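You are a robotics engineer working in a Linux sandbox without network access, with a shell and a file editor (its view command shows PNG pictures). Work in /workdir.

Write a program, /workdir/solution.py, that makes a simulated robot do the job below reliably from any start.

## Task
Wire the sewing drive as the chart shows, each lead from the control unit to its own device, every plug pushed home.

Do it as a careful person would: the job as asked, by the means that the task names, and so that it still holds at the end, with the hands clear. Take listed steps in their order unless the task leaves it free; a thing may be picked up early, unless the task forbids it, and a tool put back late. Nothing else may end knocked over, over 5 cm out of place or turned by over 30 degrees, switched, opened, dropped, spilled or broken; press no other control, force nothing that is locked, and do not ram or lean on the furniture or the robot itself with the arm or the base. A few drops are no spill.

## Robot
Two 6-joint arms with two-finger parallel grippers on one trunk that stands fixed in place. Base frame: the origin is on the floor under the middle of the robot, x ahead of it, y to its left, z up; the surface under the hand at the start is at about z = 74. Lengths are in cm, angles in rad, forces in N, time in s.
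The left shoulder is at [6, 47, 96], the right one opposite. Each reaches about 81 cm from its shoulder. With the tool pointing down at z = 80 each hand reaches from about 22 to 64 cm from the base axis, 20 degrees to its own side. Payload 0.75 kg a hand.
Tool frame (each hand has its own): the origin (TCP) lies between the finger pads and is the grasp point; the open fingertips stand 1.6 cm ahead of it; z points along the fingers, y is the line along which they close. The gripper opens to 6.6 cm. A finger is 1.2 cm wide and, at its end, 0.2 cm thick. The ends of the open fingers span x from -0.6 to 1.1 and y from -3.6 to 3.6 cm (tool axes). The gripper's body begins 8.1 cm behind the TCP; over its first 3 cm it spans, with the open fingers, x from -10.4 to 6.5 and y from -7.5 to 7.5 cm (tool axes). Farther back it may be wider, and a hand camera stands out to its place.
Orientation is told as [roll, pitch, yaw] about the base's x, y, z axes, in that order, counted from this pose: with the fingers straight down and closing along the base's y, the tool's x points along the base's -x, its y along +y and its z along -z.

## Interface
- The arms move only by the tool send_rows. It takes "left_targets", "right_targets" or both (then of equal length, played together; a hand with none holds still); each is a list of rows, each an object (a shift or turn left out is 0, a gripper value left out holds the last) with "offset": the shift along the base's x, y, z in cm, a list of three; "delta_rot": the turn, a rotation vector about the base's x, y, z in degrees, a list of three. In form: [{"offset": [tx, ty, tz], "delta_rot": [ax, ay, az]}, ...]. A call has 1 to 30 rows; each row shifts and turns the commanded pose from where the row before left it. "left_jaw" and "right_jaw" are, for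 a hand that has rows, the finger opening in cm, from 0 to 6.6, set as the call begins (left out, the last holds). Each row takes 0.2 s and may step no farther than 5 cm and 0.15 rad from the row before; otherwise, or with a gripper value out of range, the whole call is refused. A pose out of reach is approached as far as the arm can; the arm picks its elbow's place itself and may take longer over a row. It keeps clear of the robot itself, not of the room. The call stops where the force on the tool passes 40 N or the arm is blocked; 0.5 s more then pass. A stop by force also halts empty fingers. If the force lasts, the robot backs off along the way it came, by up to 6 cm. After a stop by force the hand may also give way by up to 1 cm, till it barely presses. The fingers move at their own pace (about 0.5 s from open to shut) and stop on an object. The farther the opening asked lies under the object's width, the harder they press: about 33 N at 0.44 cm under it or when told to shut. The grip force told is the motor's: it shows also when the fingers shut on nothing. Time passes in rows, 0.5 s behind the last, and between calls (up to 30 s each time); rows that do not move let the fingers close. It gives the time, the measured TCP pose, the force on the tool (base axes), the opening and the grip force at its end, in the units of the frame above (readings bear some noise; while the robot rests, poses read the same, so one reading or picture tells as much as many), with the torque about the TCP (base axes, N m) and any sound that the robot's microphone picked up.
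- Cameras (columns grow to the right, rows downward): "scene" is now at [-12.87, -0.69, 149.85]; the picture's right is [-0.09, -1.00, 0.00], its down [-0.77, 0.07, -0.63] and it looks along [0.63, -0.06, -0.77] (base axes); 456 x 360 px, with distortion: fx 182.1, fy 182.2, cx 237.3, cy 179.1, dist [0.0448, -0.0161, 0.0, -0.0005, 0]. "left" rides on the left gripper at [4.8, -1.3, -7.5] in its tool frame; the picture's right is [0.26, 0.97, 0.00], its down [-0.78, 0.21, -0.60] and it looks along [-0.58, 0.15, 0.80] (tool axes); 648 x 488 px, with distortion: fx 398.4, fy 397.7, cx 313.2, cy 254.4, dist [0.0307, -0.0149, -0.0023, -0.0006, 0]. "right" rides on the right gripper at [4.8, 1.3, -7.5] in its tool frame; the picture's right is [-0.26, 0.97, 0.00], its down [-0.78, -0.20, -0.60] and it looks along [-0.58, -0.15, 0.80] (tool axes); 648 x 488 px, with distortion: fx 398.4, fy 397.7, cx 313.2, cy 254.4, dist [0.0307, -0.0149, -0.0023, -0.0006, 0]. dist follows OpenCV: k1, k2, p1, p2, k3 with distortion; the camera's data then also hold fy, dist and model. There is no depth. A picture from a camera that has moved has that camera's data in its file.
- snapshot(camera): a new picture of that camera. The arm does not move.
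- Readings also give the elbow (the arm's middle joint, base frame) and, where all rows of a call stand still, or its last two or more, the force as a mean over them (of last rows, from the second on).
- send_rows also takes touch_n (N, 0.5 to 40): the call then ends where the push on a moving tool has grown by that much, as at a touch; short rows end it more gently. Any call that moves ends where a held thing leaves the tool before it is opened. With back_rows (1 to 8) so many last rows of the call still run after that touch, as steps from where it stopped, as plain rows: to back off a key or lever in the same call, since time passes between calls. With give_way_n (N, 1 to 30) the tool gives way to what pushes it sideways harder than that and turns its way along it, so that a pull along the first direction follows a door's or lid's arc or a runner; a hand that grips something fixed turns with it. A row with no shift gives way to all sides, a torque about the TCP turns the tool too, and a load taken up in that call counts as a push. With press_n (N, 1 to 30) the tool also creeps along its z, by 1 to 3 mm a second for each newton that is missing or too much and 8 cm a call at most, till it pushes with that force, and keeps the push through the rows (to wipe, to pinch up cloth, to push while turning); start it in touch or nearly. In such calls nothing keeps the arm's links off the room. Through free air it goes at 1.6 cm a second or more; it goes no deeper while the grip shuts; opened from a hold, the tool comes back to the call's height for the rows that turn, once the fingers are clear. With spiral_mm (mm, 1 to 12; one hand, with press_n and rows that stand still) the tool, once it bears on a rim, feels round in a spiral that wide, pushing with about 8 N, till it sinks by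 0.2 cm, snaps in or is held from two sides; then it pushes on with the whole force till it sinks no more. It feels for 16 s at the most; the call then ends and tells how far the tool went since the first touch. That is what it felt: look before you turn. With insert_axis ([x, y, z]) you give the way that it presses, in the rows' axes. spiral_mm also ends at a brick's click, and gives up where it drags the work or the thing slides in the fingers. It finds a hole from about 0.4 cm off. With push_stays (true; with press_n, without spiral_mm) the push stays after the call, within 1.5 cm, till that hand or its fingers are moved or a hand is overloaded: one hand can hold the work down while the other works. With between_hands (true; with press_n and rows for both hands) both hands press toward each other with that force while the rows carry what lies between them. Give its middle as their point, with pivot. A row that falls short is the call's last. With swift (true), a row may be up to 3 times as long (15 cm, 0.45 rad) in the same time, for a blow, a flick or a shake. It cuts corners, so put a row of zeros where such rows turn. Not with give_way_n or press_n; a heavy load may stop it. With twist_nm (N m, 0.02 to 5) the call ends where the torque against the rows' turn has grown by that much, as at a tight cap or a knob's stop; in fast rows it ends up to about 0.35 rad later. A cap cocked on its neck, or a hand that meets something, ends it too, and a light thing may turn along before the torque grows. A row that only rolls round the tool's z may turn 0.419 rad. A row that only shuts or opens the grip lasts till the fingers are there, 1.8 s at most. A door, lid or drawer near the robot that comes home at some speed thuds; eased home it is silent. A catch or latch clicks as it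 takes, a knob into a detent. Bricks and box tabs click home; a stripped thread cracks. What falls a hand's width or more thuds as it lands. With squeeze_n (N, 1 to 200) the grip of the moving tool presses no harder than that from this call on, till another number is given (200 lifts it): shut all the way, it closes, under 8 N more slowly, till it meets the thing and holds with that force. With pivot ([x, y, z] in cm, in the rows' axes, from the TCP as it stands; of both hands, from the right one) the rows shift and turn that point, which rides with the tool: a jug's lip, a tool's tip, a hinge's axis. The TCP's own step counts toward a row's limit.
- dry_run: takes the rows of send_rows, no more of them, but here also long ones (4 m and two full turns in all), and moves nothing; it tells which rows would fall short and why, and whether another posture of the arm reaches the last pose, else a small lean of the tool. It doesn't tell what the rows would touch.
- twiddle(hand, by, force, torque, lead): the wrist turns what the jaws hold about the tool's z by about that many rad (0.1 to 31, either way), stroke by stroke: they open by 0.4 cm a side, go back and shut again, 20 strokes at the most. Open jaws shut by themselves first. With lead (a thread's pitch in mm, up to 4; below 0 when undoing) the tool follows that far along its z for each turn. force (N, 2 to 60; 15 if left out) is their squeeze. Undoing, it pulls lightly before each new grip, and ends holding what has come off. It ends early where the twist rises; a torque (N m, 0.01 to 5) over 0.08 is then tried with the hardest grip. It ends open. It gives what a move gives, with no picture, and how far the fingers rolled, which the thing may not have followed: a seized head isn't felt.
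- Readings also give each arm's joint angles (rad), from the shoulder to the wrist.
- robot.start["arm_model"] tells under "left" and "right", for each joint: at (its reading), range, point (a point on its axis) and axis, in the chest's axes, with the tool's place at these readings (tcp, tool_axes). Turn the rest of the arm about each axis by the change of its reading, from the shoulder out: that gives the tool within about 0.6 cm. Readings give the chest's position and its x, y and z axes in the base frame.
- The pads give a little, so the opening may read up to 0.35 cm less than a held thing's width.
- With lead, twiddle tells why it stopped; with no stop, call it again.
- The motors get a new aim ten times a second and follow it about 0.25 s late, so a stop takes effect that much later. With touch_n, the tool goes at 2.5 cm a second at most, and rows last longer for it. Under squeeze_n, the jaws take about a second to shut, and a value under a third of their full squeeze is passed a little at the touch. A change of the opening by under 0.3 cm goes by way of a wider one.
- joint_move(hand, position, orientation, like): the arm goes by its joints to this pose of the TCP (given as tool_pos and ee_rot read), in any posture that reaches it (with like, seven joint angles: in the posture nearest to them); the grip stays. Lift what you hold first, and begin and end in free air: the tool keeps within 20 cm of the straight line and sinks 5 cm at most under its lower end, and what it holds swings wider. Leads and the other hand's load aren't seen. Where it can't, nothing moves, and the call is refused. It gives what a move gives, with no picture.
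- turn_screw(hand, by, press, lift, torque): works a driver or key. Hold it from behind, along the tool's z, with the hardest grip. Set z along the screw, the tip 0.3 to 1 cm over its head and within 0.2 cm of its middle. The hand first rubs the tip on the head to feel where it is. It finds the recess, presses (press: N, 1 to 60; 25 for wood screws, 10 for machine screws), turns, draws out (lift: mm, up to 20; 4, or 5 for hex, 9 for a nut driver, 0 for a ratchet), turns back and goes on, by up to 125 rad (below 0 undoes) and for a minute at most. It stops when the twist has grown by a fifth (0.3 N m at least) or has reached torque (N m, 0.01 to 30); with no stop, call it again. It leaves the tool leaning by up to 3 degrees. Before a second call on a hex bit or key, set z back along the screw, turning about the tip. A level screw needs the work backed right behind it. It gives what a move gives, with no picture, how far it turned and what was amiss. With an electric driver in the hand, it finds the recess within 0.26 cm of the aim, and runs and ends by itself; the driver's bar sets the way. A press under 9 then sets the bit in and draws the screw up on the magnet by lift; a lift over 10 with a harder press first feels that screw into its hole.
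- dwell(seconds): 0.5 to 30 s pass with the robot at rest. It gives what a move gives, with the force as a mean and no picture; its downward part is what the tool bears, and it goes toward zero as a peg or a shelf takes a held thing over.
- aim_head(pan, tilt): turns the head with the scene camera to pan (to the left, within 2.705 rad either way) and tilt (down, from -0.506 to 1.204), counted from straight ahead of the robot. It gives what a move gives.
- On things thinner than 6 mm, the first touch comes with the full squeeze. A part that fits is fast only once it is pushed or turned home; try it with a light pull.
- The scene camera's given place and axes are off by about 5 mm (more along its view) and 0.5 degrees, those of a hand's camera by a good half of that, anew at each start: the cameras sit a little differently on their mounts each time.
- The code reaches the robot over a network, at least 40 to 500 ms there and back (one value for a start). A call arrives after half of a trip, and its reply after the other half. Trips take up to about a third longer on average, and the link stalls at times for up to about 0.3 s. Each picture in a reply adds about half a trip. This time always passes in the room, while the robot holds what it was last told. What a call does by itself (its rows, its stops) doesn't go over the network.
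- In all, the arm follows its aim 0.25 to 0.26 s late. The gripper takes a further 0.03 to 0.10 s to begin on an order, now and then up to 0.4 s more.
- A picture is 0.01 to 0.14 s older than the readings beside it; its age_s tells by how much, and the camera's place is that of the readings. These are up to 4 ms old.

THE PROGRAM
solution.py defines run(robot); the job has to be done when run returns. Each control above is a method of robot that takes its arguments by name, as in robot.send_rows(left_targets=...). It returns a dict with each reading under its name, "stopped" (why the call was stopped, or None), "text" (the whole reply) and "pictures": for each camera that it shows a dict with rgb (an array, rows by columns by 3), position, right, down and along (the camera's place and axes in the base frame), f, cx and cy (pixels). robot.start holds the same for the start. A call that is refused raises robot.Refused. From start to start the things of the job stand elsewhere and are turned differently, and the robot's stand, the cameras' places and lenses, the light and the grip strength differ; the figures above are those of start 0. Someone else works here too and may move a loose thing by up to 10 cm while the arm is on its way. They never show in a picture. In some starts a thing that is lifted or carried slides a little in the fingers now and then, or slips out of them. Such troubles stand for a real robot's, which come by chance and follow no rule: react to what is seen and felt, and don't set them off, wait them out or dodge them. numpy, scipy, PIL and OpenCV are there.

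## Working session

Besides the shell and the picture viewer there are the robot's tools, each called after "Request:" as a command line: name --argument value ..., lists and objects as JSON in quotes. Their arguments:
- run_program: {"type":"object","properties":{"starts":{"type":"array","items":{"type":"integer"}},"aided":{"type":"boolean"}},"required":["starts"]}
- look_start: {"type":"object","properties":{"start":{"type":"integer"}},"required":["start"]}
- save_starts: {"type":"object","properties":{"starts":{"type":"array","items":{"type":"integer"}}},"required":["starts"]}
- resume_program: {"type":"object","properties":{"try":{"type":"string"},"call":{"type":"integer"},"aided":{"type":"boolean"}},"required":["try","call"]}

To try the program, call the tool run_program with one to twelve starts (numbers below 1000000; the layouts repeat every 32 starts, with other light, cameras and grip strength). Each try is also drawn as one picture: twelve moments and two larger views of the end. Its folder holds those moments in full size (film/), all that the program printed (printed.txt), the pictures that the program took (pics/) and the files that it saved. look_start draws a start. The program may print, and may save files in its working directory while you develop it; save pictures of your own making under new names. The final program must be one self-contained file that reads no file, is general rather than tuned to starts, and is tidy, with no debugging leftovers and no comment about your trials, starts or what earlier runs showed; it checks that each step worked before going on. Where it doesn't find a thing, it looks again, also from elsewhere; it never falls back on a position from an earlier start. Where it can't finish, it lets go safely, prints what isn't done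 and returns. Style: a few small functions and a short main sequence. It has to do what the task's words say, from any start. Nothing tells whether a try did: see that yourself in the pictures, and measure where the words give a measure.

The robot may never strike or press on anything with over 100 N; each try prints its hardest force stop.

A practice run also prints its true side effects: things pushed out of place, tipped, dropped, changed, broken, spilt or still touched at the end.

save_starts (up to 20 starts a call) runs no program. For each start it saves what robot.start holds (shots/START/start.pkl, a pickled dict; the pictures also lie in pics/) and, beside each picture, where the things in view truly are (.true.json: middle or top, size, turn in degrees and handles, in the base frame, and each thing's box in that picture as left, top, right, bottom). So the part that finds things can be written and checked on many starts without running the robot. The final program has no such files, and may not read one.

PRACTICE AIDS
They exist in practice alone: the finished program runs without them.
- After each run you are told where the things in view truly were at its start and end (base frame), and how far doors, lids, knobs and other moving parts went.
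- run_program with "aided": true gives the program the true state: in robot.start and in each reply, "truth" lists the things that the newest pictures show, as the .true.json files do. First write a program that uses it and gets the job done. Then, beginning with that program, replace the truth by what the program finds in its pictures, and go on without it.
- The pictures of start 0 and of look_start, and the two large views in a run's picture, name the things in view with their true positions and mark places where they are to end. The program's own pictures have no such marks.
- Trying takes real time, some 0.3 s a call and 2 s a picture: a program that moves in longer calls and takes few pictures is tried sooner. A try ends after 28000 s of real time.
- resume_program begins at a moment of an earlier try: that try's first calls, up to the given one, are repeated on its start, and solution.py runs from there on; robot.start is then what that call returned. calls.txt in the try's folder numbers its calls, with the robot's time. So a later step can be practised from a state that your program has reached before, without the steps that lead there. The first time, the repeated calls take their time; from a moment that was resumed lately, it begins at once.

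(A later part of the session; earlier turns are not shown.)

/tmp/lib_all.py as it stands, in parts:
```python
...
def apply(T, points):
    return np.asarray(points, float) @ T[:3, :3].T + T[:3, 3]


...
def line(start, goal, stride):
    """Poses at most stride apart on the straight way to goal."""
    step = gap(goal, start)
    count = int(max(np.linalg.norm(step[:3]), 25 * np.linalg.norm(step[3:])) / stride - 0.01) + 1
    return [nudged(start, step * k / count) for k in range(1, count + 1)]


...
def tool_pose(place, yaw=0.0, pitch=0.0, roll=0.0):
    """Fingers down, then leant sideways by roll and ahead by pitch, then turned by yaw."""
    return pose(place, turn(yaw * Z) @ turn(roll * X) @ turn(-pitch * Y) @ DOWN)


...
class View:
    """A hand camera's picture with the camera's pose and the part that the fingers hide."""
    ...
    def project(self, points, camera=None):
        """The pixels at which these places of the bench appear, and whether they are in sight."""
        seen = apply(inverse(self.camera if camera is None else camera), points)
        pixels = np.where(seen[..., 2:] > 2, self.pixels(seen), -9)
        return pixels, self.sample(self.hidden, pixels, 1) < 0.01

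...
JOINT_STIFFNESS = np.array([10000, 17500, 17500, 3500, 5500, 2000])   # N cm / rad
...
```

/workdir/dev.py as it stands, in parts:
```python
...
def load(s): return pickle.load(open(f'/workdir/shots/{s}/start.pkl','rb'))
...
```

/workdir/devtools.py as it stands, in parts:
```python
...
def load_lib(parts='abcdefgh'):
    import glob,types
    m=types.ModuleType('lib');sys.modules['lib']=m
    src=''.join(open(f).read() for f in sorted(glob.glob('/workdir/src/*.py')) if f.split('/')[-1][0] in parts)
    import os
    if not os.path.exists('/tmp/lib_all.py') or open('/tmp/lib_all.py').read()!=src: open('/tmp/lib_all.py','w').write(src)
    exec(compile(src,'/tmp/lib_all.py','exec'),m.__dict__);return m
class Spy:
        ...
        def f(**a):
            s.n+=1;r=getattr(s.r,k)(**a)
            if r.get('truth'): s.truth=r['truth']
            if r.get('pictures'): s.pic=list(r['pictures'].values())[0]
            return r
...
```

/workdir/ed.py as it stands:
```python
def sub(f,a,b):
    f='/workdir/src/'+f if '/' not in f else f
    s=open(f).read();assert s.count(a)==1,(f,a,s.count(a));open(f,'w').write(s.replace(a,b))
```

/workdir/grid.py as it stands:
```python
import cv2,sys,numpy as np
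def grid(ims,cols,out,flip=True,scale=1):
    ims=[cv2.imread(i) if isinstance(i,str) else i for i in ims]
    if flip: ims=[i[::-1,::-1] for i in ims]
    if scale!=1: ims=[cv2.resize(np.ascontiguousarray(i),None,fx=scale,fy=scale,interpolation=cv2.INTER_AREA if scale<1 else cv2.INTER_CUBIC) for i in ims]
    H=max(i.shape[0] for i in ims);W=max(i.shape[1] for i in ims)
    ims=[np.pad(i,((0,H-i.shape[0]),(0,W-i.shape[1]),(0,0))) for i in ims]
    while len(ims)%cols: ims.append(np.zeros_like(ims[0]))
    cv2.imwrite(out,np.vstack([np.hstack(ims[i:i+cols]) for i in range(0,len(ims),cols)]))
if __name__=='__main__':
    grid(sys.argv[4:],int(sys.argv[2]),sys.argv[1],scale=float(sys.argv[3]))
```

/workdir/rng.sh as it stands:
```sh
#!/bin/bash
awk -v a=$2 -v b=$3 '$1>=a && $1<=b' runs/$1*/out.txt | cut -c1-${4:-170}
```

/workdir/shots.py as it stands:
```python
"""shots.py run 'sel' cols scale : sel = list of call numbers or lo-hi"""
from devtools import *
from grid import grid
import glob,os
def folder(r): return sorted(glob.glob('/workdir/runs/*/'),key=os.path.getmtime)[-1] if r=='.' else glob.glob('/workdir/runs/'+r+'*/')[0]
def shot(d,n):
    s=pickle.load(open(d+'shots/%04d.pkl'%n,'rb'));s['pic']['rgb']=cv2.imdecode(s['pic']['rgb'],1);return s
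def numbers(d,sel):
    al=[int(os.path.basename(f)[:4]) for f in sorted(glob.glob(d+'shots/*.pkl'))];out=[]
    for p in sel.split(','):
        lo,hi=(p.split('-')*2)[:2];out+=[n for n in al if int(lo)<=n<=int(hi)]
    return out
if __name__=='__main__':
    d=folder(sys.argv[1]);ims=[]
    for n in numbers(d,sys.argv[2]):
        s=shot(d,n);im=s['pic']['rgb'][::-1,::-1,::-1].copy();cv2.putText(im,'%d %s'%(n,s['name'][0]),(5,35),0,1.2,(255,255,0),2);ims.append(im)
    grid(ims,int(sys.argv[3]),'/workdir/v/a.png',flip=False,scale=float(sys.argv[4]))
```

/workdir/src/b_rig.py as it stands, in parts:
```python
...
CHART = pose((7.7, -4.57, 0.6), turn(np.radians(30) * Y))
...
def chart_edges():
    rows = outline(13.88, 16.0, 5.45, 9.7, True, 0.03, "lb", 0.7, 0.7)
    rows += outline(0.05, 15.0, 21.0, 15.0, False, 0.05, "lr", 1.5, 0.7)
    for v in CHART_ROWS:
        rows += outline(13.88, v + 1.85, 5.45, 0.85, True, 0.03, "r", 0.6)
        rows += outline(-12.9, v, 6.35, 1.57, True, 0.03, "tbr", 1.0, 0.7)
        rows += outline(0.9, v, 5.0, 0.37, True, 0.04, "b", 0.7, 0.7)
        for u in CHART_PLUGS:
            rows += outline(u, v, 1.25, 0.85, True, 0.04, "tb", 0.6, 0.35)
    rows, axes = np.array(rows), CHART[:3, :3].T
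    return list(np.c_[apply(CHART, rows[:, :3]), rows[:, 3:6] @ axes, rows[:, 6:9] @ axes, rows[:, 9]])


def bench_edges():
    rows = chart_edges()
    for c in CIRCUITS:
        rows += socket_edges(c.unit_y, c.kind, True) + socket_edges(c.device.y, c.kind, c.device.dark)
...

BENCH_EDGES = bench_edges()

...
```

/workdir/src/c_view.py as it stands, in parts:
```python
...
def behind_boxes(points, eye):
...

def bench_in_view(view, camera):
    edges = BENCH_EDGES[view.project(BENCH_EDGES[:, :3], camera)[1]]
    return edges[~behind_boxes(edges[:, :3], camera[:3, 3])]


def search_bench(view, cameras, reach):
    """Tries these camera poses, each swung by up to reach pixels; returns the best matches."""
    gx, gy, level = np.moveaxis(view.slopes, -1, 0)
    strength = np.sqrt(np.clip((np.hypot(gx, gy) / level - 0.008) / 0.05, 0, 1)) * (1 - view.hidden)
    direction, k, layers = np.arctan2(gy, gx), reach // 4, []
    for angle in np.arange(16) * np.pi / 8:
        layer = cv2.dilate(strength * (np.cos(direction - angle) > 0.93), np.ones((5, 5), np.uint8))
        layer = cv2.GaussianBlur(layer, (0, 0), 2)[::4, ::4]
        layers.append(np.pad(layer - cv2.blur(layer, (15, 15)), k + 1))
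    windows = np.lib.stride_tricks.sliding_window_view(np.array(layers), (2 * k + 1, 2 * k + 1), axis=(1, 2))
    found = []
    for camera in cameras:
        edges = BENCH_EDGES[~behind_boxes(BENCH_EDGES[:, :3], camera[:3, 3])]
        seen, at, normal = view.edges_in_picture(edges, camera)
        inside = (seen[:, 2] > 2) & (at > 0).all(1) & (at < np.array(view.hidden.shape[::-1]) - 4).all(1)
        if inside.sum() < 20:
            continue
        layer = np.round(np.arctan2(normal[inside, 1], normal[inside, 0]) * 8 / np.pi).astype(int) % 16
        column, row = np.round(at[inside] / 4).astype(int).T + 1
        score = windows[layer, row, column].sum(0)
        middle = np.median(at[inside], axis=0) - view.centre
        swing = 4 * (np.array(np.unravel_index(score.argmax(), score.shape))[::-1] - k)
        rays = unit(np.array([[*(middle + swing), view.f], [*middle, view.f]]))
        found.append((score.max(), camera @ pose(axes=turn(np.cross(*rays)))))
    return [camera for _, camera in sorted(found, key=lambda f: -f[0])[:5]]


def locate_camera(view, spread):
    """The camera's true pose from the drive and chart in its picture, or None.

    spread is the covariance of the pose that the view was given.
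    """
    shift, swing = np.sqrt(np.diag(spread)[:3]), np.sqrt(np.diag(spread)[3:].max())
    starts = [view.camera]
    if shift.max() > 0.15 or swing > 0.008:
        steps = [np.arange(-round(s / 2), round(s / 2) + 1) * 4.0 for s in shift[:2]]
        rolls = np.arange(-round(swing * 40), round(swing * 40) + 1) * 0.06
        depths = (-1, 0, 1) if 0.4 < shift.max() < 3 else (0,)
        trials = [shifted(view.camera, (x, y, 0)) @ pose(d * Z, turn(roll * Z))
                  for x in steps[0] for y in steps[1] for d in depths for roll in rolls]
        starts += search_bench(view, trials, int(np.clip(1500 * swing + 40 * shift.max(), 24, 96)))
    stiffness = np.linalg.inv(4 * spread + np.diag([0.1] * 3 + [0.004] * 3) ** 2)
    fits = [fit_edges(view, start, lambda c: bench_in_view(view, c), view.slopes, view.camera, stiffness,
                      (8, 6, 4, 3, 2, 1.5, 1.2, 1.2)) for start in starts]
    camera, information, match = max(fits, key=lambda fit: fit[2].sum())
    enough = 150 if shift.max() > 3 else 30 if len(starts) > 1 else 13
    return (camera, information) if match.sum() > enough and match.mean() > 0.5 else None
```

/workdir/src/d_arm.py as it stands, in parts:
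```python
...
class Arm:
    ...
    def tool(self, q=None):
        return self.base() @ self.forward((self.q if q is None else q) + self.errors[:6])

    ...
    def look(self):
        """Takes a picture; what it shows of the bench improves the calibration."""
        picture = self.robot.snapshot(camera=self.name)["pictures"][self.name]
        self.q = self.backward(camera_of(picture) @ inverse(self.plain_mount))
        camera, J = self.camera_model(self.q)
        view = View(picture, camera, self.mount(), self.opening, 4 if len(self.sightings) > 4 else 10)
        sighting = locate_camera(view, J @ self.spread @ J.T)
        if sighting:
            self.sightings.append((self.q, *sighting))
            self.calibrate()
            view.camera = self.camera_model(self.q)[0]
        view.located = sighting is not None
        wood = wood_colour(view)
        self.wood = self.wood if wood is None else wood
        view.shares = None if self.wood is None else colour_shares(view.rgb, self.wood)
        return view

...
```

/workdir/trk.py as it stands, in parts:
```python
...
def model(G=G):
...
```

```bash
cd /workdir && cat > t19.py <<'E'
from shots import *
L=load_lib();ims=[]
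for r,ns in (('015_start7',(3,5,16,18)),('015_start1',(3,5))):
  d=folder(r)
  for n in ns:
    s=shot(d,n);v=L.View(s['pic'],s['camera'],s['mount'],s['opening']);im=s['pic']['rgb'][...,::-1].copy()
    px,ok=v.project(L.BENCH_EDGES[:,:3])
    for p in px[ok]: cv2.circle(im,tuple(p.round().astype(int)),1,(255,0,255),-1)
    ims.append(im[::-1,::-1].copy())
grid(ims,3,'/workdir/v/a.png',flip=False,scale=0.8)
E
python3 t19.py; cat shots/7/pics/*scene*.true.json | head -c 1500
```

```text
{"time_s": 0.0, "things": [{"name": "yellow lead", "centre": [33.3, -14.6, 74.3], "corners": [[26.6, -8.5, 74.2], [38.5, -24.1, 74.7], [41.3, -21.6, 74.7], [29.4, -6.7, 74.2]], "top_z": 74.7, "box": [262, 178, 305, 204]}, {"name": "yellow plug", "centre": [40.5, -26.7, 74.7], "size": [1.5, 1.5, 7.0], "yaw": -142.0, "tilt": 90, "foot_top_z": [74.0, 75.5]}, {"name": "yellow plug", "centre": [43.3, -24.2, 74.7], "size": [1.5, 1.5, 7.0], "yaw": -142.0, "tilt": 90, "foot_top_z": [74.0, 75.5], "box": [329, 162, 343, 169]}, {"name": "red lead", "centre": [31.9, -26.5, 74.3], "corners": [[25.3, -18.1, 74.7], [34.5, -35.2, 74.2], [37.6, -33.1, 74.2], [28.7, -16.3, 74.7]], "top_z": 74.7, "box": [294, 197, 341, 216]}, {"name": "red plug", "centre": [24.3, -16.1, 74.7], "size": [2.0, 1.4, 4.9], "yaw": 28.0, "tilt": 90, "foot_top_z": [74.0, 75.4], "box": [281, 212, 298, 221]}, {"name": "red plug", "centre": [27.6, -14.3, 74.7], "size": [2.0, 1.4, 4.9], "yaw": 28.0, "tilt": 90, "foot_top_z": [74.0, 75.4], "box": [278, 201, 294, 209]}, {"name": "blue lead", "centre": [38.1, 35.9, 74.4], "corners": [[30.6, 33.1, 74.8], [38.9, 27.7, 74.7], [45.5, 38.7, 74.2], [34.9, 41.1, 74.2]], "top_z": 74.9, "box": [123, 103, 167, 151]}, {"name": "blue plug", "centre": [39.9, 25.5, 74.7], "size": [2.0, 1.4, 5.3], "yaw":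 -155.0, "tilt": 90, "foot_top_z": [74.0, 75.4], "box": [167, 128, 183, 134]}, {"name": "blue plug", "centre": [43.3, 27.1, 74.7], "size": [2.0, 1.4, 5.3], "yaw": -155.0, "tilt": 90, "foot_t
```

View /workdir/v/a.png

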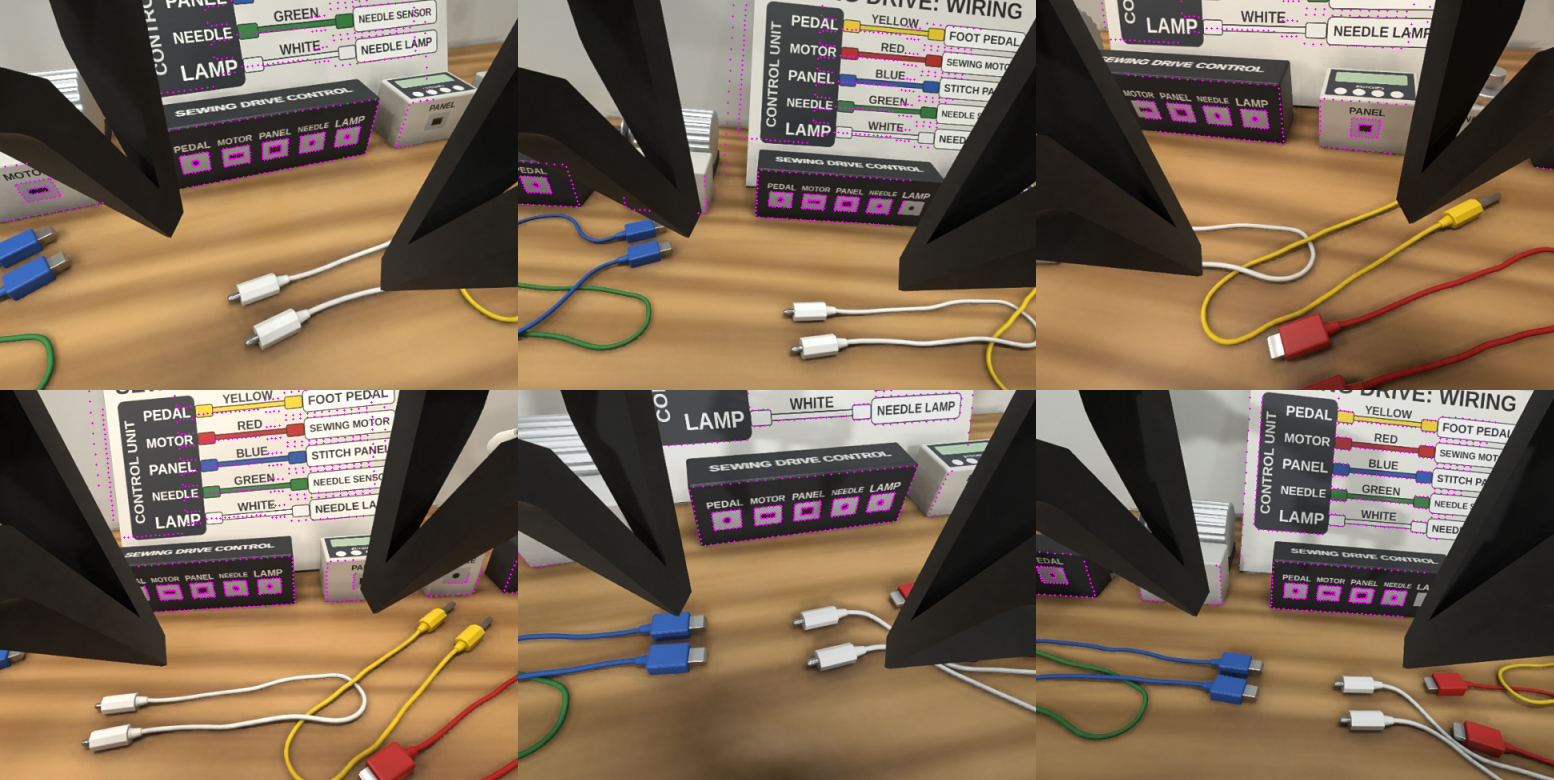

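```bash
cd /workdir && cp -r src src_v2 && python3 - <<'E'
from ed import sub
sub('b_rig.py','''    return list(np.c_[apply(CHART, rows[:, :3]), rows[:, 3:6] @ axes, rows[:, 6:9] @ axes, rows[:, 9]])


def bench_edges():
    rows = chart_edges()
''','''    return np.c_[apply(CHART, rows[:, :3]), rows[:, 3:6] @ axes, rows[:, 6:9] @ axes, rows[:, 9]]


def drive_edges():
    rows = []
''')
sub('b_rig.py','BENCH_EDGES = bench_edges()','DRIVE_EDGES, CHART_EDGES = drive_edges(), chart_edges()')
sub('c_view.py','''def bench_in_view(view, camera):
    edges = BENCH_EDGES[view.project(BENCH_EDGES[:, :3], camera)[1]]
''','''def in_view(model, view, camera):
    edges = model[view.project(model[:, :3], camera)[1]]
''')
sub('c_view.py','def search_bench(view, cameras, reach):','def search_model(model, view, cameras, reach):')
sub('c_view.py','edges = BENCH_EDGES[~behind_boxes(BENCH_EDGES[:, :3], camera[:3, 3])]','edges = model[~behind_boxes(model[:, :3], camera[:3, 3])]')
sub('c_view.py','''def locate_camera(view, spread):
    """The camera's true pose from the drive and chart in its picture, or None.
''','''def locate_camera(model, view, spread):
    """The camera's true pose from a model's edges in its picture, or None.
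''')
sub('c_view.py','search_bench(view, trials','search_model(model, view, trials')
sub('c_view.py','bench_in_view(view, c)','in_view(model, view, c)')
sub('d_arm.py','locate_camera(view, J','locate_camera(DRIVE_EDGES, view, J')
E
cat > replay.py <<'E'
"""replays a run's looks through a fresh calibration"""
from shots import *
import gzip,copy
L=load_lib()
class Fake:
    def snapshot(s,camera): return {'pictures':{camera:s.pic}}
def fresh_arms(d):
    ck=sorted(glob.glob(d+'ck_*.pkl'),key=lambda f:int(f.split('_')[-1][:-4]))[0]
    p=pickle.load(gzip.open(ck,'rb'));r=Fake()
    for a in p.arms: a.robot=r;a.errors,a.spread,a.sightings,a.wood=np.zeros(18),np.diag(L.ERROR_SIZES**2),[],None
    return {a.name:a for a in p.arms},r
def replay(run,hi):
    d=folder(run);arms,r=fresh_arms(d)
    for n in numbers(d,'0-%d'%hi):
        s=shot(d,n);a=arms[s['name']];r.pic=s['pic'];a.opening=s['opening'];v=a.look()
        yield n,s,a,v
if __name__=='__main__':
    fits=[];fe=L.fit_edges
    def fe2(*k):
        r=fe(*k);fits.append(r[2]);return r
    L.fit_edges=fe2
    for run in sys.argv[2:]:
        G=[];loc=[]
        for n,s,a,v in replay(run,int(sys.argv[1])):
            g=L.gap(a.tool(),s['tool'])*[1,1,1,57,57,57]
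            if len(a.sightings)<=2 and n<20: print('  ',n,a.name,v.located,g,sorted([(int(f.sum()),round(float(f.mean()),2)) for f in fits])[::-1][:4])
            elif n>26: G.append(g);loc.append(v.located)
            fits.clear()
        if G: G=np.array(G);print(run,'located %d/%d'%(sum(loc),len(loc)),'mean',G.mean(0),'sd',G.std(0),'max',abs(G).max(0))
E
time python3 replay.py 200 015_start0 015_start1 015_start3 015_start4 015_start5 015_start6 015_start7 015_start8
```

```text
   3 left True [-0.33 -0.18  0.07  0.34 -0.3   0.45] [(273, 0.88), (273, 0.88), (273, 0.88), (273, 0.88)]
   5 left True [-0.06  0.13  0.05  0.04 -0.13  0.06] [(271, 0.88), (271, 0.88)]
   16 right True [-0.04 -0.17 -0.11  0.28 -0.31  0.3 ] [(269, 0.89), (269, 0.89), (269, 0.89), (269, 0.89)]
   18 right True [-0.14  0.08 -0.1  -0.05 -0.23 -0.06] [(229, 0.77), (229, 0.77)]
015_start0 located 26/30 mean [-0.03 -0.   -0.05 -0.01 -0.2   0.01] sd [0.02 0.02 0.02 0.02 0.07 0.02] max [0.08 0.04 0.1  0.04 0.26 0.06]
   3 left True [-0.06  0.04 -0.07 -0.05 -0.24 -0.06] [(286, 0.89), (285, 0.89), (285, 0.89), (285, 0.89)]
   5 left True [-0.11 -0.   -0.08 -0.05 -0.11 -0.05] [(268, 0.88), (268, 0.88)]
   16 right True [-0.15  0.07 -0.06 -0.09 -0.31 -0.17] [(280, 0.86), (278, 0.86), (278, 0.86), (278, 0.86)]
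   18 right True [-0.13  0.16 -0.14 -0.13 -0.21 -0.16] [(241, 0.83), (241, 0.83)]
015_start1 located 26/30 mean [-0.01 -0.01 -0.03  0.   -0.04 -0.  ] sd [0.01 0.01 0.02 0.02 0.02 0.01] max [0.04 0.03 0.1  0.04 0.07 0.03]
   3 left True [ 0.06  0.08 -0.03 -0.08 -0.01 -0.15] [(278, 0.92), (278, 0.92), (278, 0.92), (278, 0.92)]
   5 left True [0.04 0.02 0.05 0.02 0.04 0.04] [(265, 0.87), (265, 0.87)]
   16 right True [ 0.1  -0.22 -0.13  0.25 -0.17  0.38] [(279, 0.88), (279, 0.88), (279, 0.88), (279, 0.88)]
   18 right True [-0.35  0.09 -0.2   0.   -0.41  0.02] [(241, 0.84), (241, 0.84)]
015_start3 located 24/31 mean [-0.    0.   -0.02  0.01 -0.02  0.02] sd [0.02 0.01 0.02 0.02 0.07 0.02] max [0.05 0.02 0.06 0.08 0.11 0.08]
   3 left True [ 0.02  0.03  0.01 -0.04  0.04 -0.05] [(301, 0.91), (301, 0.91), (301, 0.91), (301, 0.91)]
   5 left True [-0.08 -0.01 -0.04 -0.   -0.12 -0.02] [(280, 0.91), (279, 0.91)]
   16 right True [ 0.   -0.04 -0.03  0.04 -0.06  0.07] [(242, 0.85), (242, 0.85), (242, 0.85), (242, 0.85)]
   18 right True [-0.12  0.01 -0.02 -0.05 -0.03 -0.  ] [(245, 0.87), (245, 0.87), (245, 0.87), (244, 0.87)]
015_start4 located 31/37 mean [ 0.   -0.01 -0.01  0.01  0.06  0.01] sd [0.01 0.01 0.01 0.02 0.02 0.01] max [0.03 0.02 0.02 0.04 0.11 0.03]
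   3 left True [ 0.16  0.2  -0.07 -0.22  0.02 -0.38] [(286, 0.9), (286, 0.9), (286, 0.9), (286, 0.9)]
   5 left True [-0.2  -0.04 -0.11 -0.   -0.23 -0.01] [(269, 0.89), (269, 0.89)]
   16 right True [ 0.15 -0.24 -0.08  0.27 -0.01  0.42] [(286, 0.88), (286, 0.88), (286, 0.88), (286, 0.88)]
   18 right True [-0.26  0.06 -0.21  0.04 -0.4   0.12] [(243, 0.84), (243, 0.84)]
015_start5 located 28/28 mean [-0.01  0.02 -0.01  0.02 -0.03  0.07] sd [0.02 0.02 0.02 0.02 0.07 0.03] max [0.04 0.08 0.05 0.07 0.15 0.15]
   3 left True [-0.05  0.01 -0.06  0.   -0.17 -0.02] [(297, 0.87), (297, 0.87), (297, 0.87), (297, 0.87)]
   5 left True [-0.19 -0.01 -0.05 -0.04 -0.19 -0.01] [(273, 0.89), (273, 0.89)]
   16 right True [ 0.08 -0.16 -0.08  0.19 -0.1   0.29] [(276, 0.88), (275, 0.88), (275, 0.88), (275, 0.88)]
   18 right True [-0.18 -0.04 -0.06  0.11 -0.21  0.1 ] [(247, 0.85), (247, 0.85)]
015_start6 located 31/39 mean [-0.01  0.   -0.01  0.01 -0.01  0.02] sd [0.01 0.01 0.02 0.02 0.02 0.01] max [0.06 0.03 0.07 0.05 0.06 0.04]
   3 left True [ 0.22 -0.04  0.19  0.02  0.74  0.05] [(318, 0.9), (318, 0.9), (318, 0.9), (318, 0.9)]
   5 left True [ 0.29 -0.05  0.1   0.14  0.4   0.09] [(274, 0.9), (273, 0.9)]
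   16 right True [ 0.11 -0.02  0.08  0.04  0.34  0.04] [(248, 0.87), (248, 0.87), (248, 0.87), (248, 0.87)]
   18 right True [ 0.13  0.16 -0.07 -0.24  0.15 -0.19] [(242, 0.85), (242, 0.85)]
015_start7 located 25/28 mean [ 0.06 -0.    0.05  0.01  0.39 -0.  ] sd [0.05 0.01 0.06 0.04 0.05 0.03] max [0.14 0.03 0.18 0.13 0.47 0.06]
   3 left True [ 0.13  0.08  0.05 -0.1   0.24 -0.15] [(318, 0.84), (317, 0.84), (317, 0.84), (317, 0.84)]
   5 left True [-0.01 -0.14 -0.18  0.05 -0.08 -0.06] [(265, 0.86), (263, 0.85)]
   16 right True [-0.05 -0.03 -0.08  0.03 -0.22  0.04] [(308, 0.84), (308, 0.84), (308, 0.84), (308, 0.84)]
   18 right True [-0.13  0.07 -0.15 -0.   -0.2  -0.  ] [(228, 0.79), (227, 0.78)]
015_start8 located 25/30 mean [-0.01 -0.01 -0.03  0.01 -0.05  0.  ] sd [0.02 0.02 0.02 0.03 0.05 0.03] max [0.04 0.04 0.06 0.06 0.13 0.07]
real	1m26.854s
user	1m25.329s
sys	0m1.039s
```

```bash
cd /workdir && ./rng.sh 015_start5 884 912 200 | grep -v CHECK; python3 - <<'E'
import sys;sys.path.insert(0,'/workdir')
from shots import *
import gzip
L=load_lib()
for n in (894,897,902):
    p=pickle.load(gzip.open('runs/015_start5/ck_%d.pkl'%n,'rb'));a=p.arms[1]
    print(n,a.q,a.wanted,a.lead,a.tool()[:3,3],a.tool(a.wanted)[:3,3],a.force,a.opening);print(a.reply['text'][:900])
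E
```

```text
884   push 13.00 [-0.65  0.16 -0.39  0.12 -0.01 -0.52] [-33.2 -21.2   5.7] None False
885   push 13.00 [-0.52  0.19 -0.35  0.11 -0.12 -0.53] [-1.9 -1.8  2. ] None False
886   push 13.00 [-0.53  0.18 -0.34  0.1  -0.12 -0.41] [-13.4 -11.1   2.1] None False
887   push 16.00 [-0.52  0.17 -0.35  0.1  -0.11 -0.3 ] [-3.5 -1.9  2.9] None False
888   push 19.00 [-0.51  0.15 -0.36 -0.2  -0.39 -0.3 ] [-4.5 -0.2  1.9] None False
890 TROUBLE the right arm fell short: something holds it back
894 TROUBLE outside the right arm fell short: something holds it back
895 TROUBLE outside the right arm fell short: something holds it back
896 TROUBLE outside the right arm fell short: something holds it back
897 TROUBLE outside the right arm fell short: something holds it back
898 TROUBLE outside the right arm fell short: something holds it back
899 TROUBLE outside the right arm fell short: something holds it back
900 TROUBLE outside the right arm fell short: something holds it back
901 TROUBLE outside the right arm fell short: something holds it back
902 TROUBLE outside the right arm fell short: something holds it back
905    look left False (-15.4 44.2 17.4 yaw -179) jump [ 0.05  0.03  0.02 -0.11  0.08 -0.03] rt 1877
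907    look left True (-14.1 43.3 20.9 yaw -179) jump [-0.02  0.02  0.05 -0.01 -0.05  0.09] rt 1880
909    look left True (-14.3 26.6 20.7 yaw -179) jump [-0.   -0.01  0.07 -0.04 -0.04  0.03] rt 1884
911    look left True (-14.1 12.4 20.7 yaw -179) jump [-0.02 -0.01  0.02 -0.07 -0.12  0.01] rt 1887
911    plugs [('g', '(-18.4 -2.4 0.8 yaw -50)', 0.87), ('g', '(-9.4 26.4 0.8 yaw 40)', 0.87)]
911 JOB right green cost 9.7 grasp 9.1 -0.10 pitch 28  lean 0.0 crossed  from (-18.4 -2.4 0.8 yaw -50) to -4.20
894 [ 1.1   0.68  1.23 -0.2   0.95  1.2 ] [ 1.05  0.72  1.26 -0.26  0.9   1.21] [ 0.    0.02  0.01  0.   -0.   -0.  ] [-20.56  -0.81   5.81] [-17.12  -2.3    7.04] [ 2.1  2.9 -6.9] 2.35
t: 1137.9
left_tool_pos: [30.22, 43.38, 97.57]
left_ee_rot: [-0.053, -0.002, 0.014]
left_wrist_force: [0.0, 0.4, -0.4]
left_moment: [-0.03, 0.0, -0.02]
left_width: 2.36
left_grip_force: 0.1
left_joint angles: [0.106, -0.34, 0.0, 2.206, 0.054, 1.267, 0.103]
left_elbow: [1.49, 47.22, 126.53]
right_tool_pos: [31.76, -3.0, 79.92]
right_ee_rot: [-0.007, -0.181, 0.021]
right_wrist_force: [2.1, 2.9, -6.9]
right_moment: [0.3, -0.21, 0.13]
right_width: 2.35
right_grip_force: 0.0
right_joint angles: [1.105, 0.693, 0.0, 1.428, -0.201, 0.951, 1.196]
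right_elbow: [16.94, -25.95, 115.36]
right joints allow a turn about the tool's z of: [1.745, -4.189]
chest position: [-0.0, -0.01, 96.0]
chest axes: [[1.0, 0.0, 0.0], [0.0, 1.0, 0.0], [0.0, 0.0, 1.0]]
stops so far: 27, the hardest at 40 N
897 [0.18 1.73 2.1  0.07 1.26 0.16] [0.09 1.69 2.04 0.06 1.21 0.09] [-0.   -0.01 -0.   -0.   -0.01 -0.  ] [-24.92 -40.1   21.6 ] [-22.   -42.14  22.  ] [-7.4 -1.6 -4.3] 2.35
t: 1144.3
left_tool_pos: [30.22, 43.38, 97.57]
left_ee_rot: [-0.053, -0.002, 0.014]
left_wrist_force: [-0.5, 0.1, 0.4]
left_mean force: [-0.3, 0.29, 0.03]
left_moment: [0.01, -0.01, -0.03]
left_width: 2.36
left_grip_force: 0.1
left_joint angles: [0.106, -0.34, 0.0, 2.206, 0.054, 1.267, 0.103]
left_elbow: [1.49, 47.22, 126.53]
right_tool_pos: [27.54, -41.65, 95.65]
right_ee_rot: [0.059, 0.058, 0.0]
right_wrist_force: [-7.4, -1.6, -4.3]
right_mean force: [-7.64, -0.81, -3.77]
right_moment: [0.05, -0.18, -0.01]
right_width: 2.35
right_grip_force: 0.1
right_joint angles: [0.182, -0.36, 0.0, 2.292, 0.073, 1.257, 0.157]
right_elbow: [1.15, -47.91, 126.24]
right joints allow a turn about the tool's z of: [2.793, -3.142]
chest position: [-0.0, -0.01, 96.0]
chest axes: [[1.0, 0.0, 0.0], [0.0, 1.0, 0.0], [0.0, 0.0, 1.0]]
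stops so far: 27, the hardest at 40 N
902 [0.18 1.73 2.09 0.07 1.26 0.16] [0.09 1.69 2.04 0.06 1.21 0.09] [-0.   -0.01 -0.   -0.   -0.01 -0.  ] [-24.83 -40.1   21.69] [-22.   -42.14  22.  ] [-3.7 -0.7 -0.8] 2.35
t: 1151.0
left_tool_pos: [30.22, 43.38, 97.57]
left_ee_rot: [-0.053, -0.002, 0.014]
left_wrist_force: [0.1, -0.9, 0.1]
left_mean force: [-0.12, 0.1, -0.12]
left_moment: [0.0, -0.02, 0.02]
left_width: 2.36
left_grip_force: 0.1
left_joint angles: [0.106, -0.34, 0.0, 2.206, 0.054, 1.267, 0.103]
left_elbow: [1.49, 47.22, 126.53]
right_tool_pos: [27.63, -41.65, 95.74]
right_ee_rot: [0.059, 0.056, 0.0]
right_wrist_force: [-3.7, -0.7, -0.8]
right_mean force: [-4.46, -0.95, -1.16]
right_moment: [0.01, -0.13, 0.0]
right_width: 2.35
right_grip_force: 0.1
right_joint angles: [0.18, -0.36, 0.0, 2.288, 0.073, 1.257, 0.157]
right_elbow: [1.15, -47.91, 126.24]
right joints allow a turn about the tool's z of: [2.793, -3.142]
chest position: [-0.0, -0.01, 96.0]
chest axes: [[1.0, 0.0, 0.0], [0.0, 1.0, 0.0], [0.0, 0.0, 1.0]]
stops so far: 27, the hardest at 40 N
```

```bash
cd /workdir && python3 - <<'E'
from devtools import *
np.set_printoptions(precision=4)
L=load_lib()
for r in ('018_start5','018_start8','018_start3'):
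    rec=pickle.load(open(f'runs/{r}/rec.pkl','rb'))
    rec=[x for x in rec if not x[5]]
    D=np.array([x[1] for x in rec]);T=np.array([x[2] for x in rec]);n=np.array([x[0] for x in rec])
    print(r,len(rec))
    for j in range(6):
        k=np.polyfit(D[:,j],T[:,j],1);res=D[:,j]-T[:,j]/L.JOINT_STIFFNESS[j]
        print('  ',j,'K %.0f'%k[0],'resid mean %.4f sd %.4f max %.4f'%(res.mean(),res.std(),abs(res).max()),'range %.3f %.3f'%(D[:,j].min(),D[:,j].max()))
    R=D-T/L.JOINT_STIFFNESS
    print((1000*R[:50:2]).round().astype(int).T)
E
```

```text
018_start5 124
   0 K -5570 resid mean 0.0387 sd 0.0897 max 0.2139 range -0.089 0.131
   1 K -6847 resid mean -0.0030 sd 0.0329 max 0.0955 range -0.073 0.057
   2 K 1120 resid mean -0.0404 sd 0.0393 max 0.1489 range -0.155 0.127
   3 K -1705 resid mean -0.0091 sd 0.0420 max 0.0828 range -0.075 0.058
   4 K -2279 resid mean 0.0102 sd 0.0326 max 0.0726 range -0.029 0.048
   5 K -51 resid mean 0.0320 sd 0.0305 max 0.1027 range -0.085 0.103
[[   8   13    8    7   -6  -10   -8  -13   -5   58   69   83  134  120  143  153   18  -80 -118 -136 -148 -142 -141  -58   48]
 [ -28  -19  -28  -24  -16  -13  -13  -14   -8    1   -2   -4    3   11   10   13    3   11   12   -4   -3    0    3   10  -20]
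 [  -7    3   -7   -5  -41  -41  -43  -48  -49  -57  -52  -60  -54  -75  -63  -68  -29    2   11   12   10    0   13  -13  -37]
 [  -5  -23  -17  -26  -22  -23  -17  -23  -10   16   15   30   21   39   50   35  -61  -70  -81  -70  -77  -74  -60  -44  -27]
 [ -29  -24  -29    4  -35  -27  -35  -33  -31  -22  -13  -28   19  -28    2    8   38   32    4  -10  -18  -31  -33  -11    5]
 [   3    0    1   20   21   19   11   22   21   22   32   34   65   24   36   59   57   51   32   40   45   56   41   35   63]]
018_start8 120
   0 K -5956 resid mean 0.0456 sd 0.0856 max 0.2166 range -0.088 0.134
   1 K -9729 resid mean -0.0011 sd 0.0281 max 0.0682 range -0.040 0.046
   2 K -2315 resid mean -0.0325 sd 0.0453 max 0.1158 range -0.080 0.105
   3 K -3245 resid mean 0.0159 sd 0.0504 max 0.1249 range -0.058 0.049
   4 K -3949 resid mean -0.0144 sd 0.0397 max 0.0834 range -0.037 0.038
   5 K -283 resid mean 0.0188 sd 0.0255 max 0.0921 range -0.051 0.065
[[   0    8    6    5  -11   -2    0   -7   17   64   83  100  112  105  111    7  -72 -114 -107 -121 -139 -134    6   73   94]
 [ -21  -14  -18  -28  -16  -14  -11  -13  -16   -3    0    8    6   15   13   -2    0   -4   -4   -6  -10  -13   -3   -8   -7]
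 [  -2  -44  -36   -3  -66  -49  -57  -65  -81  -77  -70  -89  -86  -87  -94  -33    8    0   11   10   19   16  -29  -74  -74]
 [ -17    5    0  -22  -20   -9  -21  -16   13   42   40   63   61   64   63  -20  -71  -82  -85  -86 -107 -100  -26    1   16]
 [ -20  -53  -46   11  -17  -32  -31  -39  -64  -53  -29  -56  -39  -42  -49    1   56   51   49   39   53   41   24  -24  -25]
 [   4   16   12   17   27   12   25   23   39   38   36   26   40   32   37   27   20   17    5   10    2   14   35   60   58]]
018_start3 13
   0 K 1252 resid mean 0.0003 sd 0.0074 max 0.0154 range -0.012 0.009
   1 K -6197 resid mean -0.0138 sd 0.0143 max 0.0296 range -0.021 0.011
   2 K -8534 resid mean -0.0040 sd 0.0292 max 0.0512 range -0.032 0.018
   3 K 1392 resid mean 0.0102 sd 0.0061 max 0.0224 range -0.002 0.021
   4 K 1338 resid mean -0.0309 sd 0.0245 max 0.0675 range -0.050 0.011
   5 K 150 resid mean -0.0094 sd 0.0068 max 0.0205 range -0.022 0.001
[[-11  -1   5  15  -3  -9  -7]
 [ -2 -13 -19 -27 -30 -20  -8]
 [ 32  15  23  22 -14 -34 -43]
 [ 22  19  11   4  17  14   6]
 [ -2 -62 -46 -37 -17   2 -30]
 [-21 -18  -6   1 -12 -12 -12]]
```

```bash
cd /workdir && python3 - <<'E'
from devtools import *
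np.set_printoptions(precision=4)
L=load_lib()
for r in ('018_start5','018_start8'):
    rec=pickle.load(open(f'runs/{r}/rec.pkl','rb'))
    rec=[x for x in rec if not x[5]][:48]
    D=np.array([x[1] for x in rec]);T=-np.array([x[2] for x in rec]);n=np.array([x[0] for x in rec])
    print(r,len(rec))
    for j in range(6):
        k=np.polyfit(D[:,j],T[:,j],1);res=D[:,j]-T[:,j]/L.JOINT_STIFFNESS[j]
        print('  ',j,'K %.0f'%k[0],'resid mean %.4f sd %.4f max %.4f'%(res.mean(),res.std(),abs(res).max()),'range %.3f %.3f'%(D[:,j].min(),D[:,j].max()))
    R=D-T/L.JOINT_STIFFNESS
    print((1000*R[:50:2]).round().astype(int).T);print((1000*D[:50:2]).round().astype(int).T)
E
```

```text
018_start5 48
   0 K 5835 resid mean 0.0043 sd 0.0264 max 0.0455 range -0.089 0.099
   1 K 5415 resid mean -0.0043 sd 0.0082 max 0.0170 range -0.020 0.009
   2 K 15090 resid mean -0.0214 sd 0.0107 max 0.0482 range -0.047 -0.002
   3 K 3322 resid mean -0.0315 sd 0.0130 max 0.0550 range -0.061 0.006
   4 K -52 resid mean 0.0160 sd 0.0228 max 0.0550 range -0.020 0.021
   5 K 354 resid mean 0.0260 sd 0.0134 max 0.0598 range -0.001 0.058
[[  4   7   8  -2  11  19  18  20  21  30  24  31  23  37  34  45 -16 -36 -36 -41 -29 -29 -33 -39]
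 [-12  -6 -12   6  -4  -6 -11 -10 -11 -12 -10  -5  -7 -14 -13 -10  -5   4   4  13  11   7  12  -2]
 [-11  -7 -11 -23 -17 -12 -12 -17 -11 -15 -22 -16 -37  -8 -23 -27 -48 -38 -28 -28 -31 -26 -20 -20]
 [ -3  -1  -1 -16 -27 -29 -25 -29 -27 -36 -37 -35 -55 -40 -38 -52 -45 -32 -27 -24 -31 -40 -29 -32]
 [ -3 -15  -1   2  36  40  40  48  50  41  30  46  13  53  25  31  -7 -19 -22  -6  -2   5  -5  -9]
 [ -4   3   4  13  29  30  20  30  23  10  18  15  36  29  13  31  60  41  36  30  33  49  29  44]]
[[  6  10   8   3   3   4   5   4   8  44  46  57  79  78  89  99   1 -58 -77 -88 -89 -85 -87 -48]
 [-20 -12 -20  -9 -10  -9 -12 -12 -10  -6  -6  -5  -2  -2  -1   1  -1   8   8   5   4   3   7   4]
 [ -9  -2  -9 -14 -29 -26 -27 -32 -30 -36 -37 -38 -46 -42 -43 -47 -38 -18  -8  -8 -11 -13  -3 -16]
 [ -4 -12  -9 -21 -25 -26 -21 -26 -18 -10 -11  -2 -17  -1   6  -8 -53 -51 -54 -47 -54 -57 -44 -38]
 [-16 -20 -15   3   0   6   2   7  10  10   8   9  16  13  13  20  15   6  -9  -8 -10 -13 -19 -10]
 [ -1   1   2  17  25  24  16  26  22  16  25  25  50  27  25  45  58  46  34  35  39  53  35  40]]
018_start8 48
   0 K 5240 resid mean 0.0065 sd 0.0249 max 0.0387 range -0.088 0.072
   1 K -5455 resid mean -0.0078 sd 0.0131 max 0.0244 range -0.017 0.007
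   2 K 23904 resid mean -0.0261 sd 0.0128 max 0.0530 range -0.056 -0.007
   3 K 5243 resid mean -0.0250 sd 0.0150 max 0.0550 range -0.058 0.013
   4 K 6344 resid mean 0.0289 sd 0.0370 max 0.0879 range -0.014 0.024
   5 K 500 resid mean 0.0224 sd 0.0098 max 0.0421 range 0.003 0.049
[[  6  20  21   1  18  12  14  17  24  25  23  28  33  38  33  -3 -32 -24 -31 -36 -37 -37   1  21]
 [ -8 -16 -15   3 -18 -10 -15 -18 -19 -13 -13 -22 -18 -22 -22   5  14   5  10  12  12  13   3 -14]
 [-11  -7  -9 -25 -25 -18 -21 -21 -17 -16 -28 -17 -26 -18 -18 -33 -47 -47 -44 -38 -45 -41 -41 -30]
 [  4 -34 -24  -9 -36 -21 -36 -33 -28 -35 -39 -36 -40 -38 -45 -17  -5  -2  -4  -5  -8 -11 -28 -55]
 [ -9  29  23   0  65  44  47  62  79  64  47  67  60  63  73  17 -27 -15 -26 -14 -26 -21   9  49]
 [  2  16   9   7  33  17  32  28  28  13  14  13  15   9  14  24  29  31  23  29  33  38  27  39]]
[[  3  14  13   3   4   5   7   5  21  45  53  64  72  71  72   2 -52 -69 -69 -79 -88 -85   3  47]
 [-15 -15 -16 -12 -17 -12 -13 -16 -17  -8  -7  -7  -6  -3  -5   1   7   0   3   3   1   0   0 -11]
 [ -7 -26 -22 -14 -46 -33 -39 -43 -49 -46 -49 -53 -56 -52 -56 -33 -20 -23 -17 -14 -13 -13 -35 -52]
 [ -6 -15 -12 -16 -28 -15 -28 -25  -8   4   1  13  10  13   9 -19 -38 -42 -44 -45 -58 -56 -27 -27]
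 [-14 -12 -12   6  24   6   8  11   8   5   9   6  11  11  12   9  15  18  12  13  14  10  17  12]
 [  3  16  11  12  30  14  29  26  33  25  25  20  27  21  25  25  25  24  14  20  17  26  31  49]]
```

```bash
cd /workdir && cat plot.py | head -20; python3 - <<'E'
from devtools import *
np.set_printoptions(precision=4)
L=load_lib()
im=np.full((700,1500,3),255,np.uint8)
for r,c in (('018_start5',(0,0,255)),('018_start8',(255,0,0)),('018_start3',(0,160,0))):
    rec=pickle.load(open(f'runs/{r}/rec.pkl','rb'))
    rec=[x for x in rec if not x[5]][:85]
    D=np.array([x[1] for x in rec]);T=-np.array([x[2] for x in rec])
    for j in range(6):
        ox,oy=250+500*(j%3),175+350*(j//3);s=[1000,1000,1000,300,300,150][j]
        cv2.line(im,(ox-240,oy),(ox+240,oy),(200,200,200));cv2.line(im,(ox,oy-170),(ox,oy+170),(200,200,200))
        K=L.JOINT_STIFFNESS[j];cv2.line(im,(ox-100,int(oy+0.05*K/s*160)),(ox+100,int(oy-0.05*K/s*160)),(0,0,0))
        for d,t in zip(D[:,j],T[:,j]): cv2.circle(im,(int(ox+d*2000),int(oy-t/s*160)),2,c,-1)
cv2.imwrite('v/a.png',im)
E
```

```text
import numpy as np,cv2
def panel(series,w=900,h=200,title=''):
    im=np.full((h,w,3),255,np.uint8);al=np.concatenate([np.asarray(s)[:,1] if np.ndim(s)==2 else s for s in series]);lo,hi=np.nanmin(al),np.nanmax(al);hi=max(hi,lo+1e-9)
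    xs=[np.asarray(s)[:,0] if np.ndim(s)==2 else np.arange(len(s)) for s in series];x0=min(x.min() for x in xs);x1=max(x.max() for x in xs)
    stp=10**np.floor(np.log10((hi-lo)/2));stp*=(5 if (hi-lo)/stp>14 else 2 if (hi-lo)/stp>7 else 1)
    Y=lambda v:(h-8-(v-lo)/(hi-lo)*(h-16))
    for g in np.arange(np.ceil(lo/stp),hi/stp)*stp:
        cv2.line(im,(0,int(Y(g))),(w,int(Y(g))),(215,215,215));cv2.putText(im,'%.4g'%g,(0,int(Y(g))),0,.4,(0,0,0))
    for s,x,c in zip(series,xs,[(200,0,0),(0,0,220),(0,150,0),(150,0,150),(0,150,150),(0,0,0)]):
        y=np.asarray(s)[:,1] if np.ndim(s)==2 else np.asarray(s)
        p=np.c_[50+(x-x0)/(x1-x0)*(w-55),Y(y)].astype(np.int32);cv2.polylines(im,[p],False,c,1,cv2.LINE_AA)
        for k in p: cv2.circle(im,tuple(map(int,k)),1,c,-1)
    cv2.putText(im,title,(60,12),0,.45,(0,0,0));cv2.rectangle(im,(0,0),(w-1,h-1),(0,0,0));return im
def save(rows,out='/workdir/v/a.png'): cv2.imwrite(out,np.vstack([np.hstack(r) for r in rows]))
```

View /workdir/v/a.png

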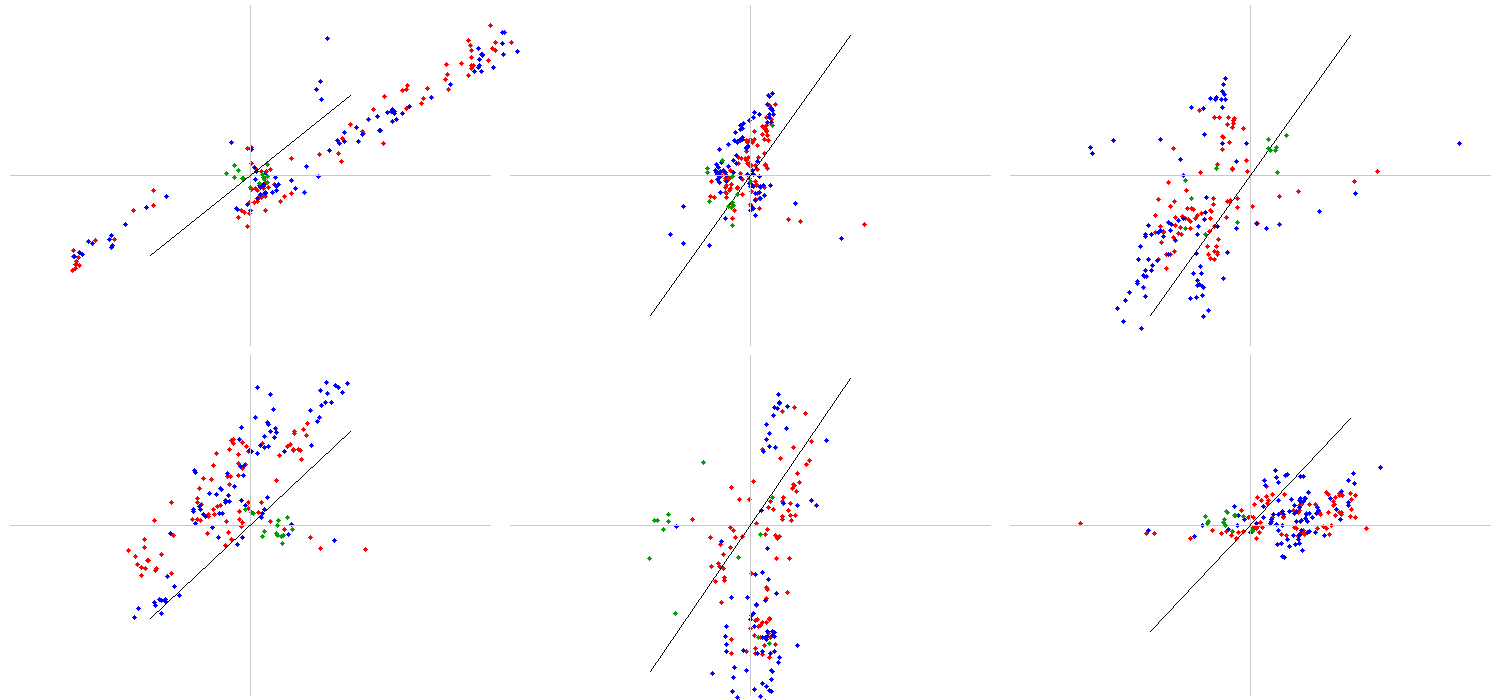

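```bash
cd /workdir && python3 - <<'E'
from shots import *
L=load_lib()
d=folder('015_start5')
for n in (28,35):
    s=shot(d,n);v=L.View(s['pic'],s['camera'],s['mount'],6.6)
    for pitch in (-22,0):
        T=L.tool_pose((0,0,18),0,np.radians(pitch));cam=T@s['mount']
        g=np.dstack([*np.meshgrid(np.arange(-25,35,.25),np.arange(-35,35,.25),indexing='ij')]);g=np.dstack([g,np.zeros(g.shape[:2])])
        ok=v.project(g,cam)[1];dt=cv2.distanceTransform(ok.astype(np.uint8),cv2.DIST_L2,5)*.25
        k=np.unravel_index(dt.argmax(),dt.shape);print(s['name'],pitch,'best',g[k],dt.max(),'cam',cam[:3,3])
        for nm,ray in (('old',cam[:3,2]-0.12*cam[:3,1]),('tcp',T[:3,3]-cam[:3,3]),('-1.5',L.apply(T,(-1.5,0,0))-cam[:3,3]),('+1.5',L.apply(T,(1.5,0,0))-cam[:3,3]),('+2.2',L.apply(T,(2.2,0,0))-cam[:3,3])):
            p=cam[:3,3]-ray*cam[2,3]/ray[2];print('   ',nm,p,'free %.1f'%dt[int((p[0]+25)*4),int((p[1]+35)*4)],'slope %.2f'%(np.hypot(*ray[:2])/-ray[2]))
        if n==28: cv2.imwrite('v/m%d.png'%-pitch,(ok*255).astype(np.uint8)[::-1,::-1])
cv2.imwrite('v/a.png',cv2.resize(np.hstack([cv2.imread('v/m22.png'),cv2.imread('v/m0.png')]),None,fx=1.5,fy=1.5))
E
```

```text
right -22 best [13.5  -3.75  0.  ] 11.196899 cam [-1.91  1.69 26.84]
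    old [ 1.34 -1.85  0.  ] free 7.5 slope 0.18
    tcp [ 3.89 -3.45  0.  ] free 7.4 slope 0.29
    -1.5 [ 7.51 -3.14  0.  ] free 8.6 slope 0.39
    +1.5 [-0.23 -3.79  0.  ] free 7.2 slope 0.21
    +2.2 [-2.34 -3.97  0.  ] free 7.6 slope 0.21
right 0 best [34.75 -6.75  0.  ] 17.775972 cam [-5.08  1.69 25.49]
    old [ 8.98 -2.12  0.  ] free 8.2 slope 0.57
    tcp [12.23 -4.07  0.  ] free 7.9 slope 0.72
    -1.5 [17.33 -4.07  0.  ] free 9.8 slope 0.91
    +1.5 [ 7.12 -4.07  0.  ] free 7.8 slope 0.53
    +2.2 [ 4.74 -4.07  0.  ] free 8.3 slope 0.45
left -22 best [13.75  2.75  0.  ] 10.946899 cam [-2.16 -1.3  27.13]
    old [1.02 2.2  0.  ] free 8.1 slope 0.17
    tcp [4.27 2.56 0.  ] free 7.5 slope 0.28
    -1.5 [7.79 2.33 0.  ] free 8.7 slope 0.39
    +1.5 [0.29 2.81 0.  ] free 7.5 slope 0.18
    +2.2 [-1.76  2.94  0.  ] free 7.9 slope 0.16
left 0 best [34.75  5.    0.  ] 17.176746 cam [-5.43 -1.3  25.65]
    old [8.62 2.45 0.  ] free 8.8 slope 0.57
    tcp [12.76  3.05  0.  ] free 8.3 slope 0.73
    -1.5 [17.79  3.05  0.  ] free 10.0 slope 0.92
    +1.5 [7.74 3.05 0.  ] free 8.0 slope 0.54
    +2.2 [5.39 3.05 0.  ] free 8.5 slope 0.45
```

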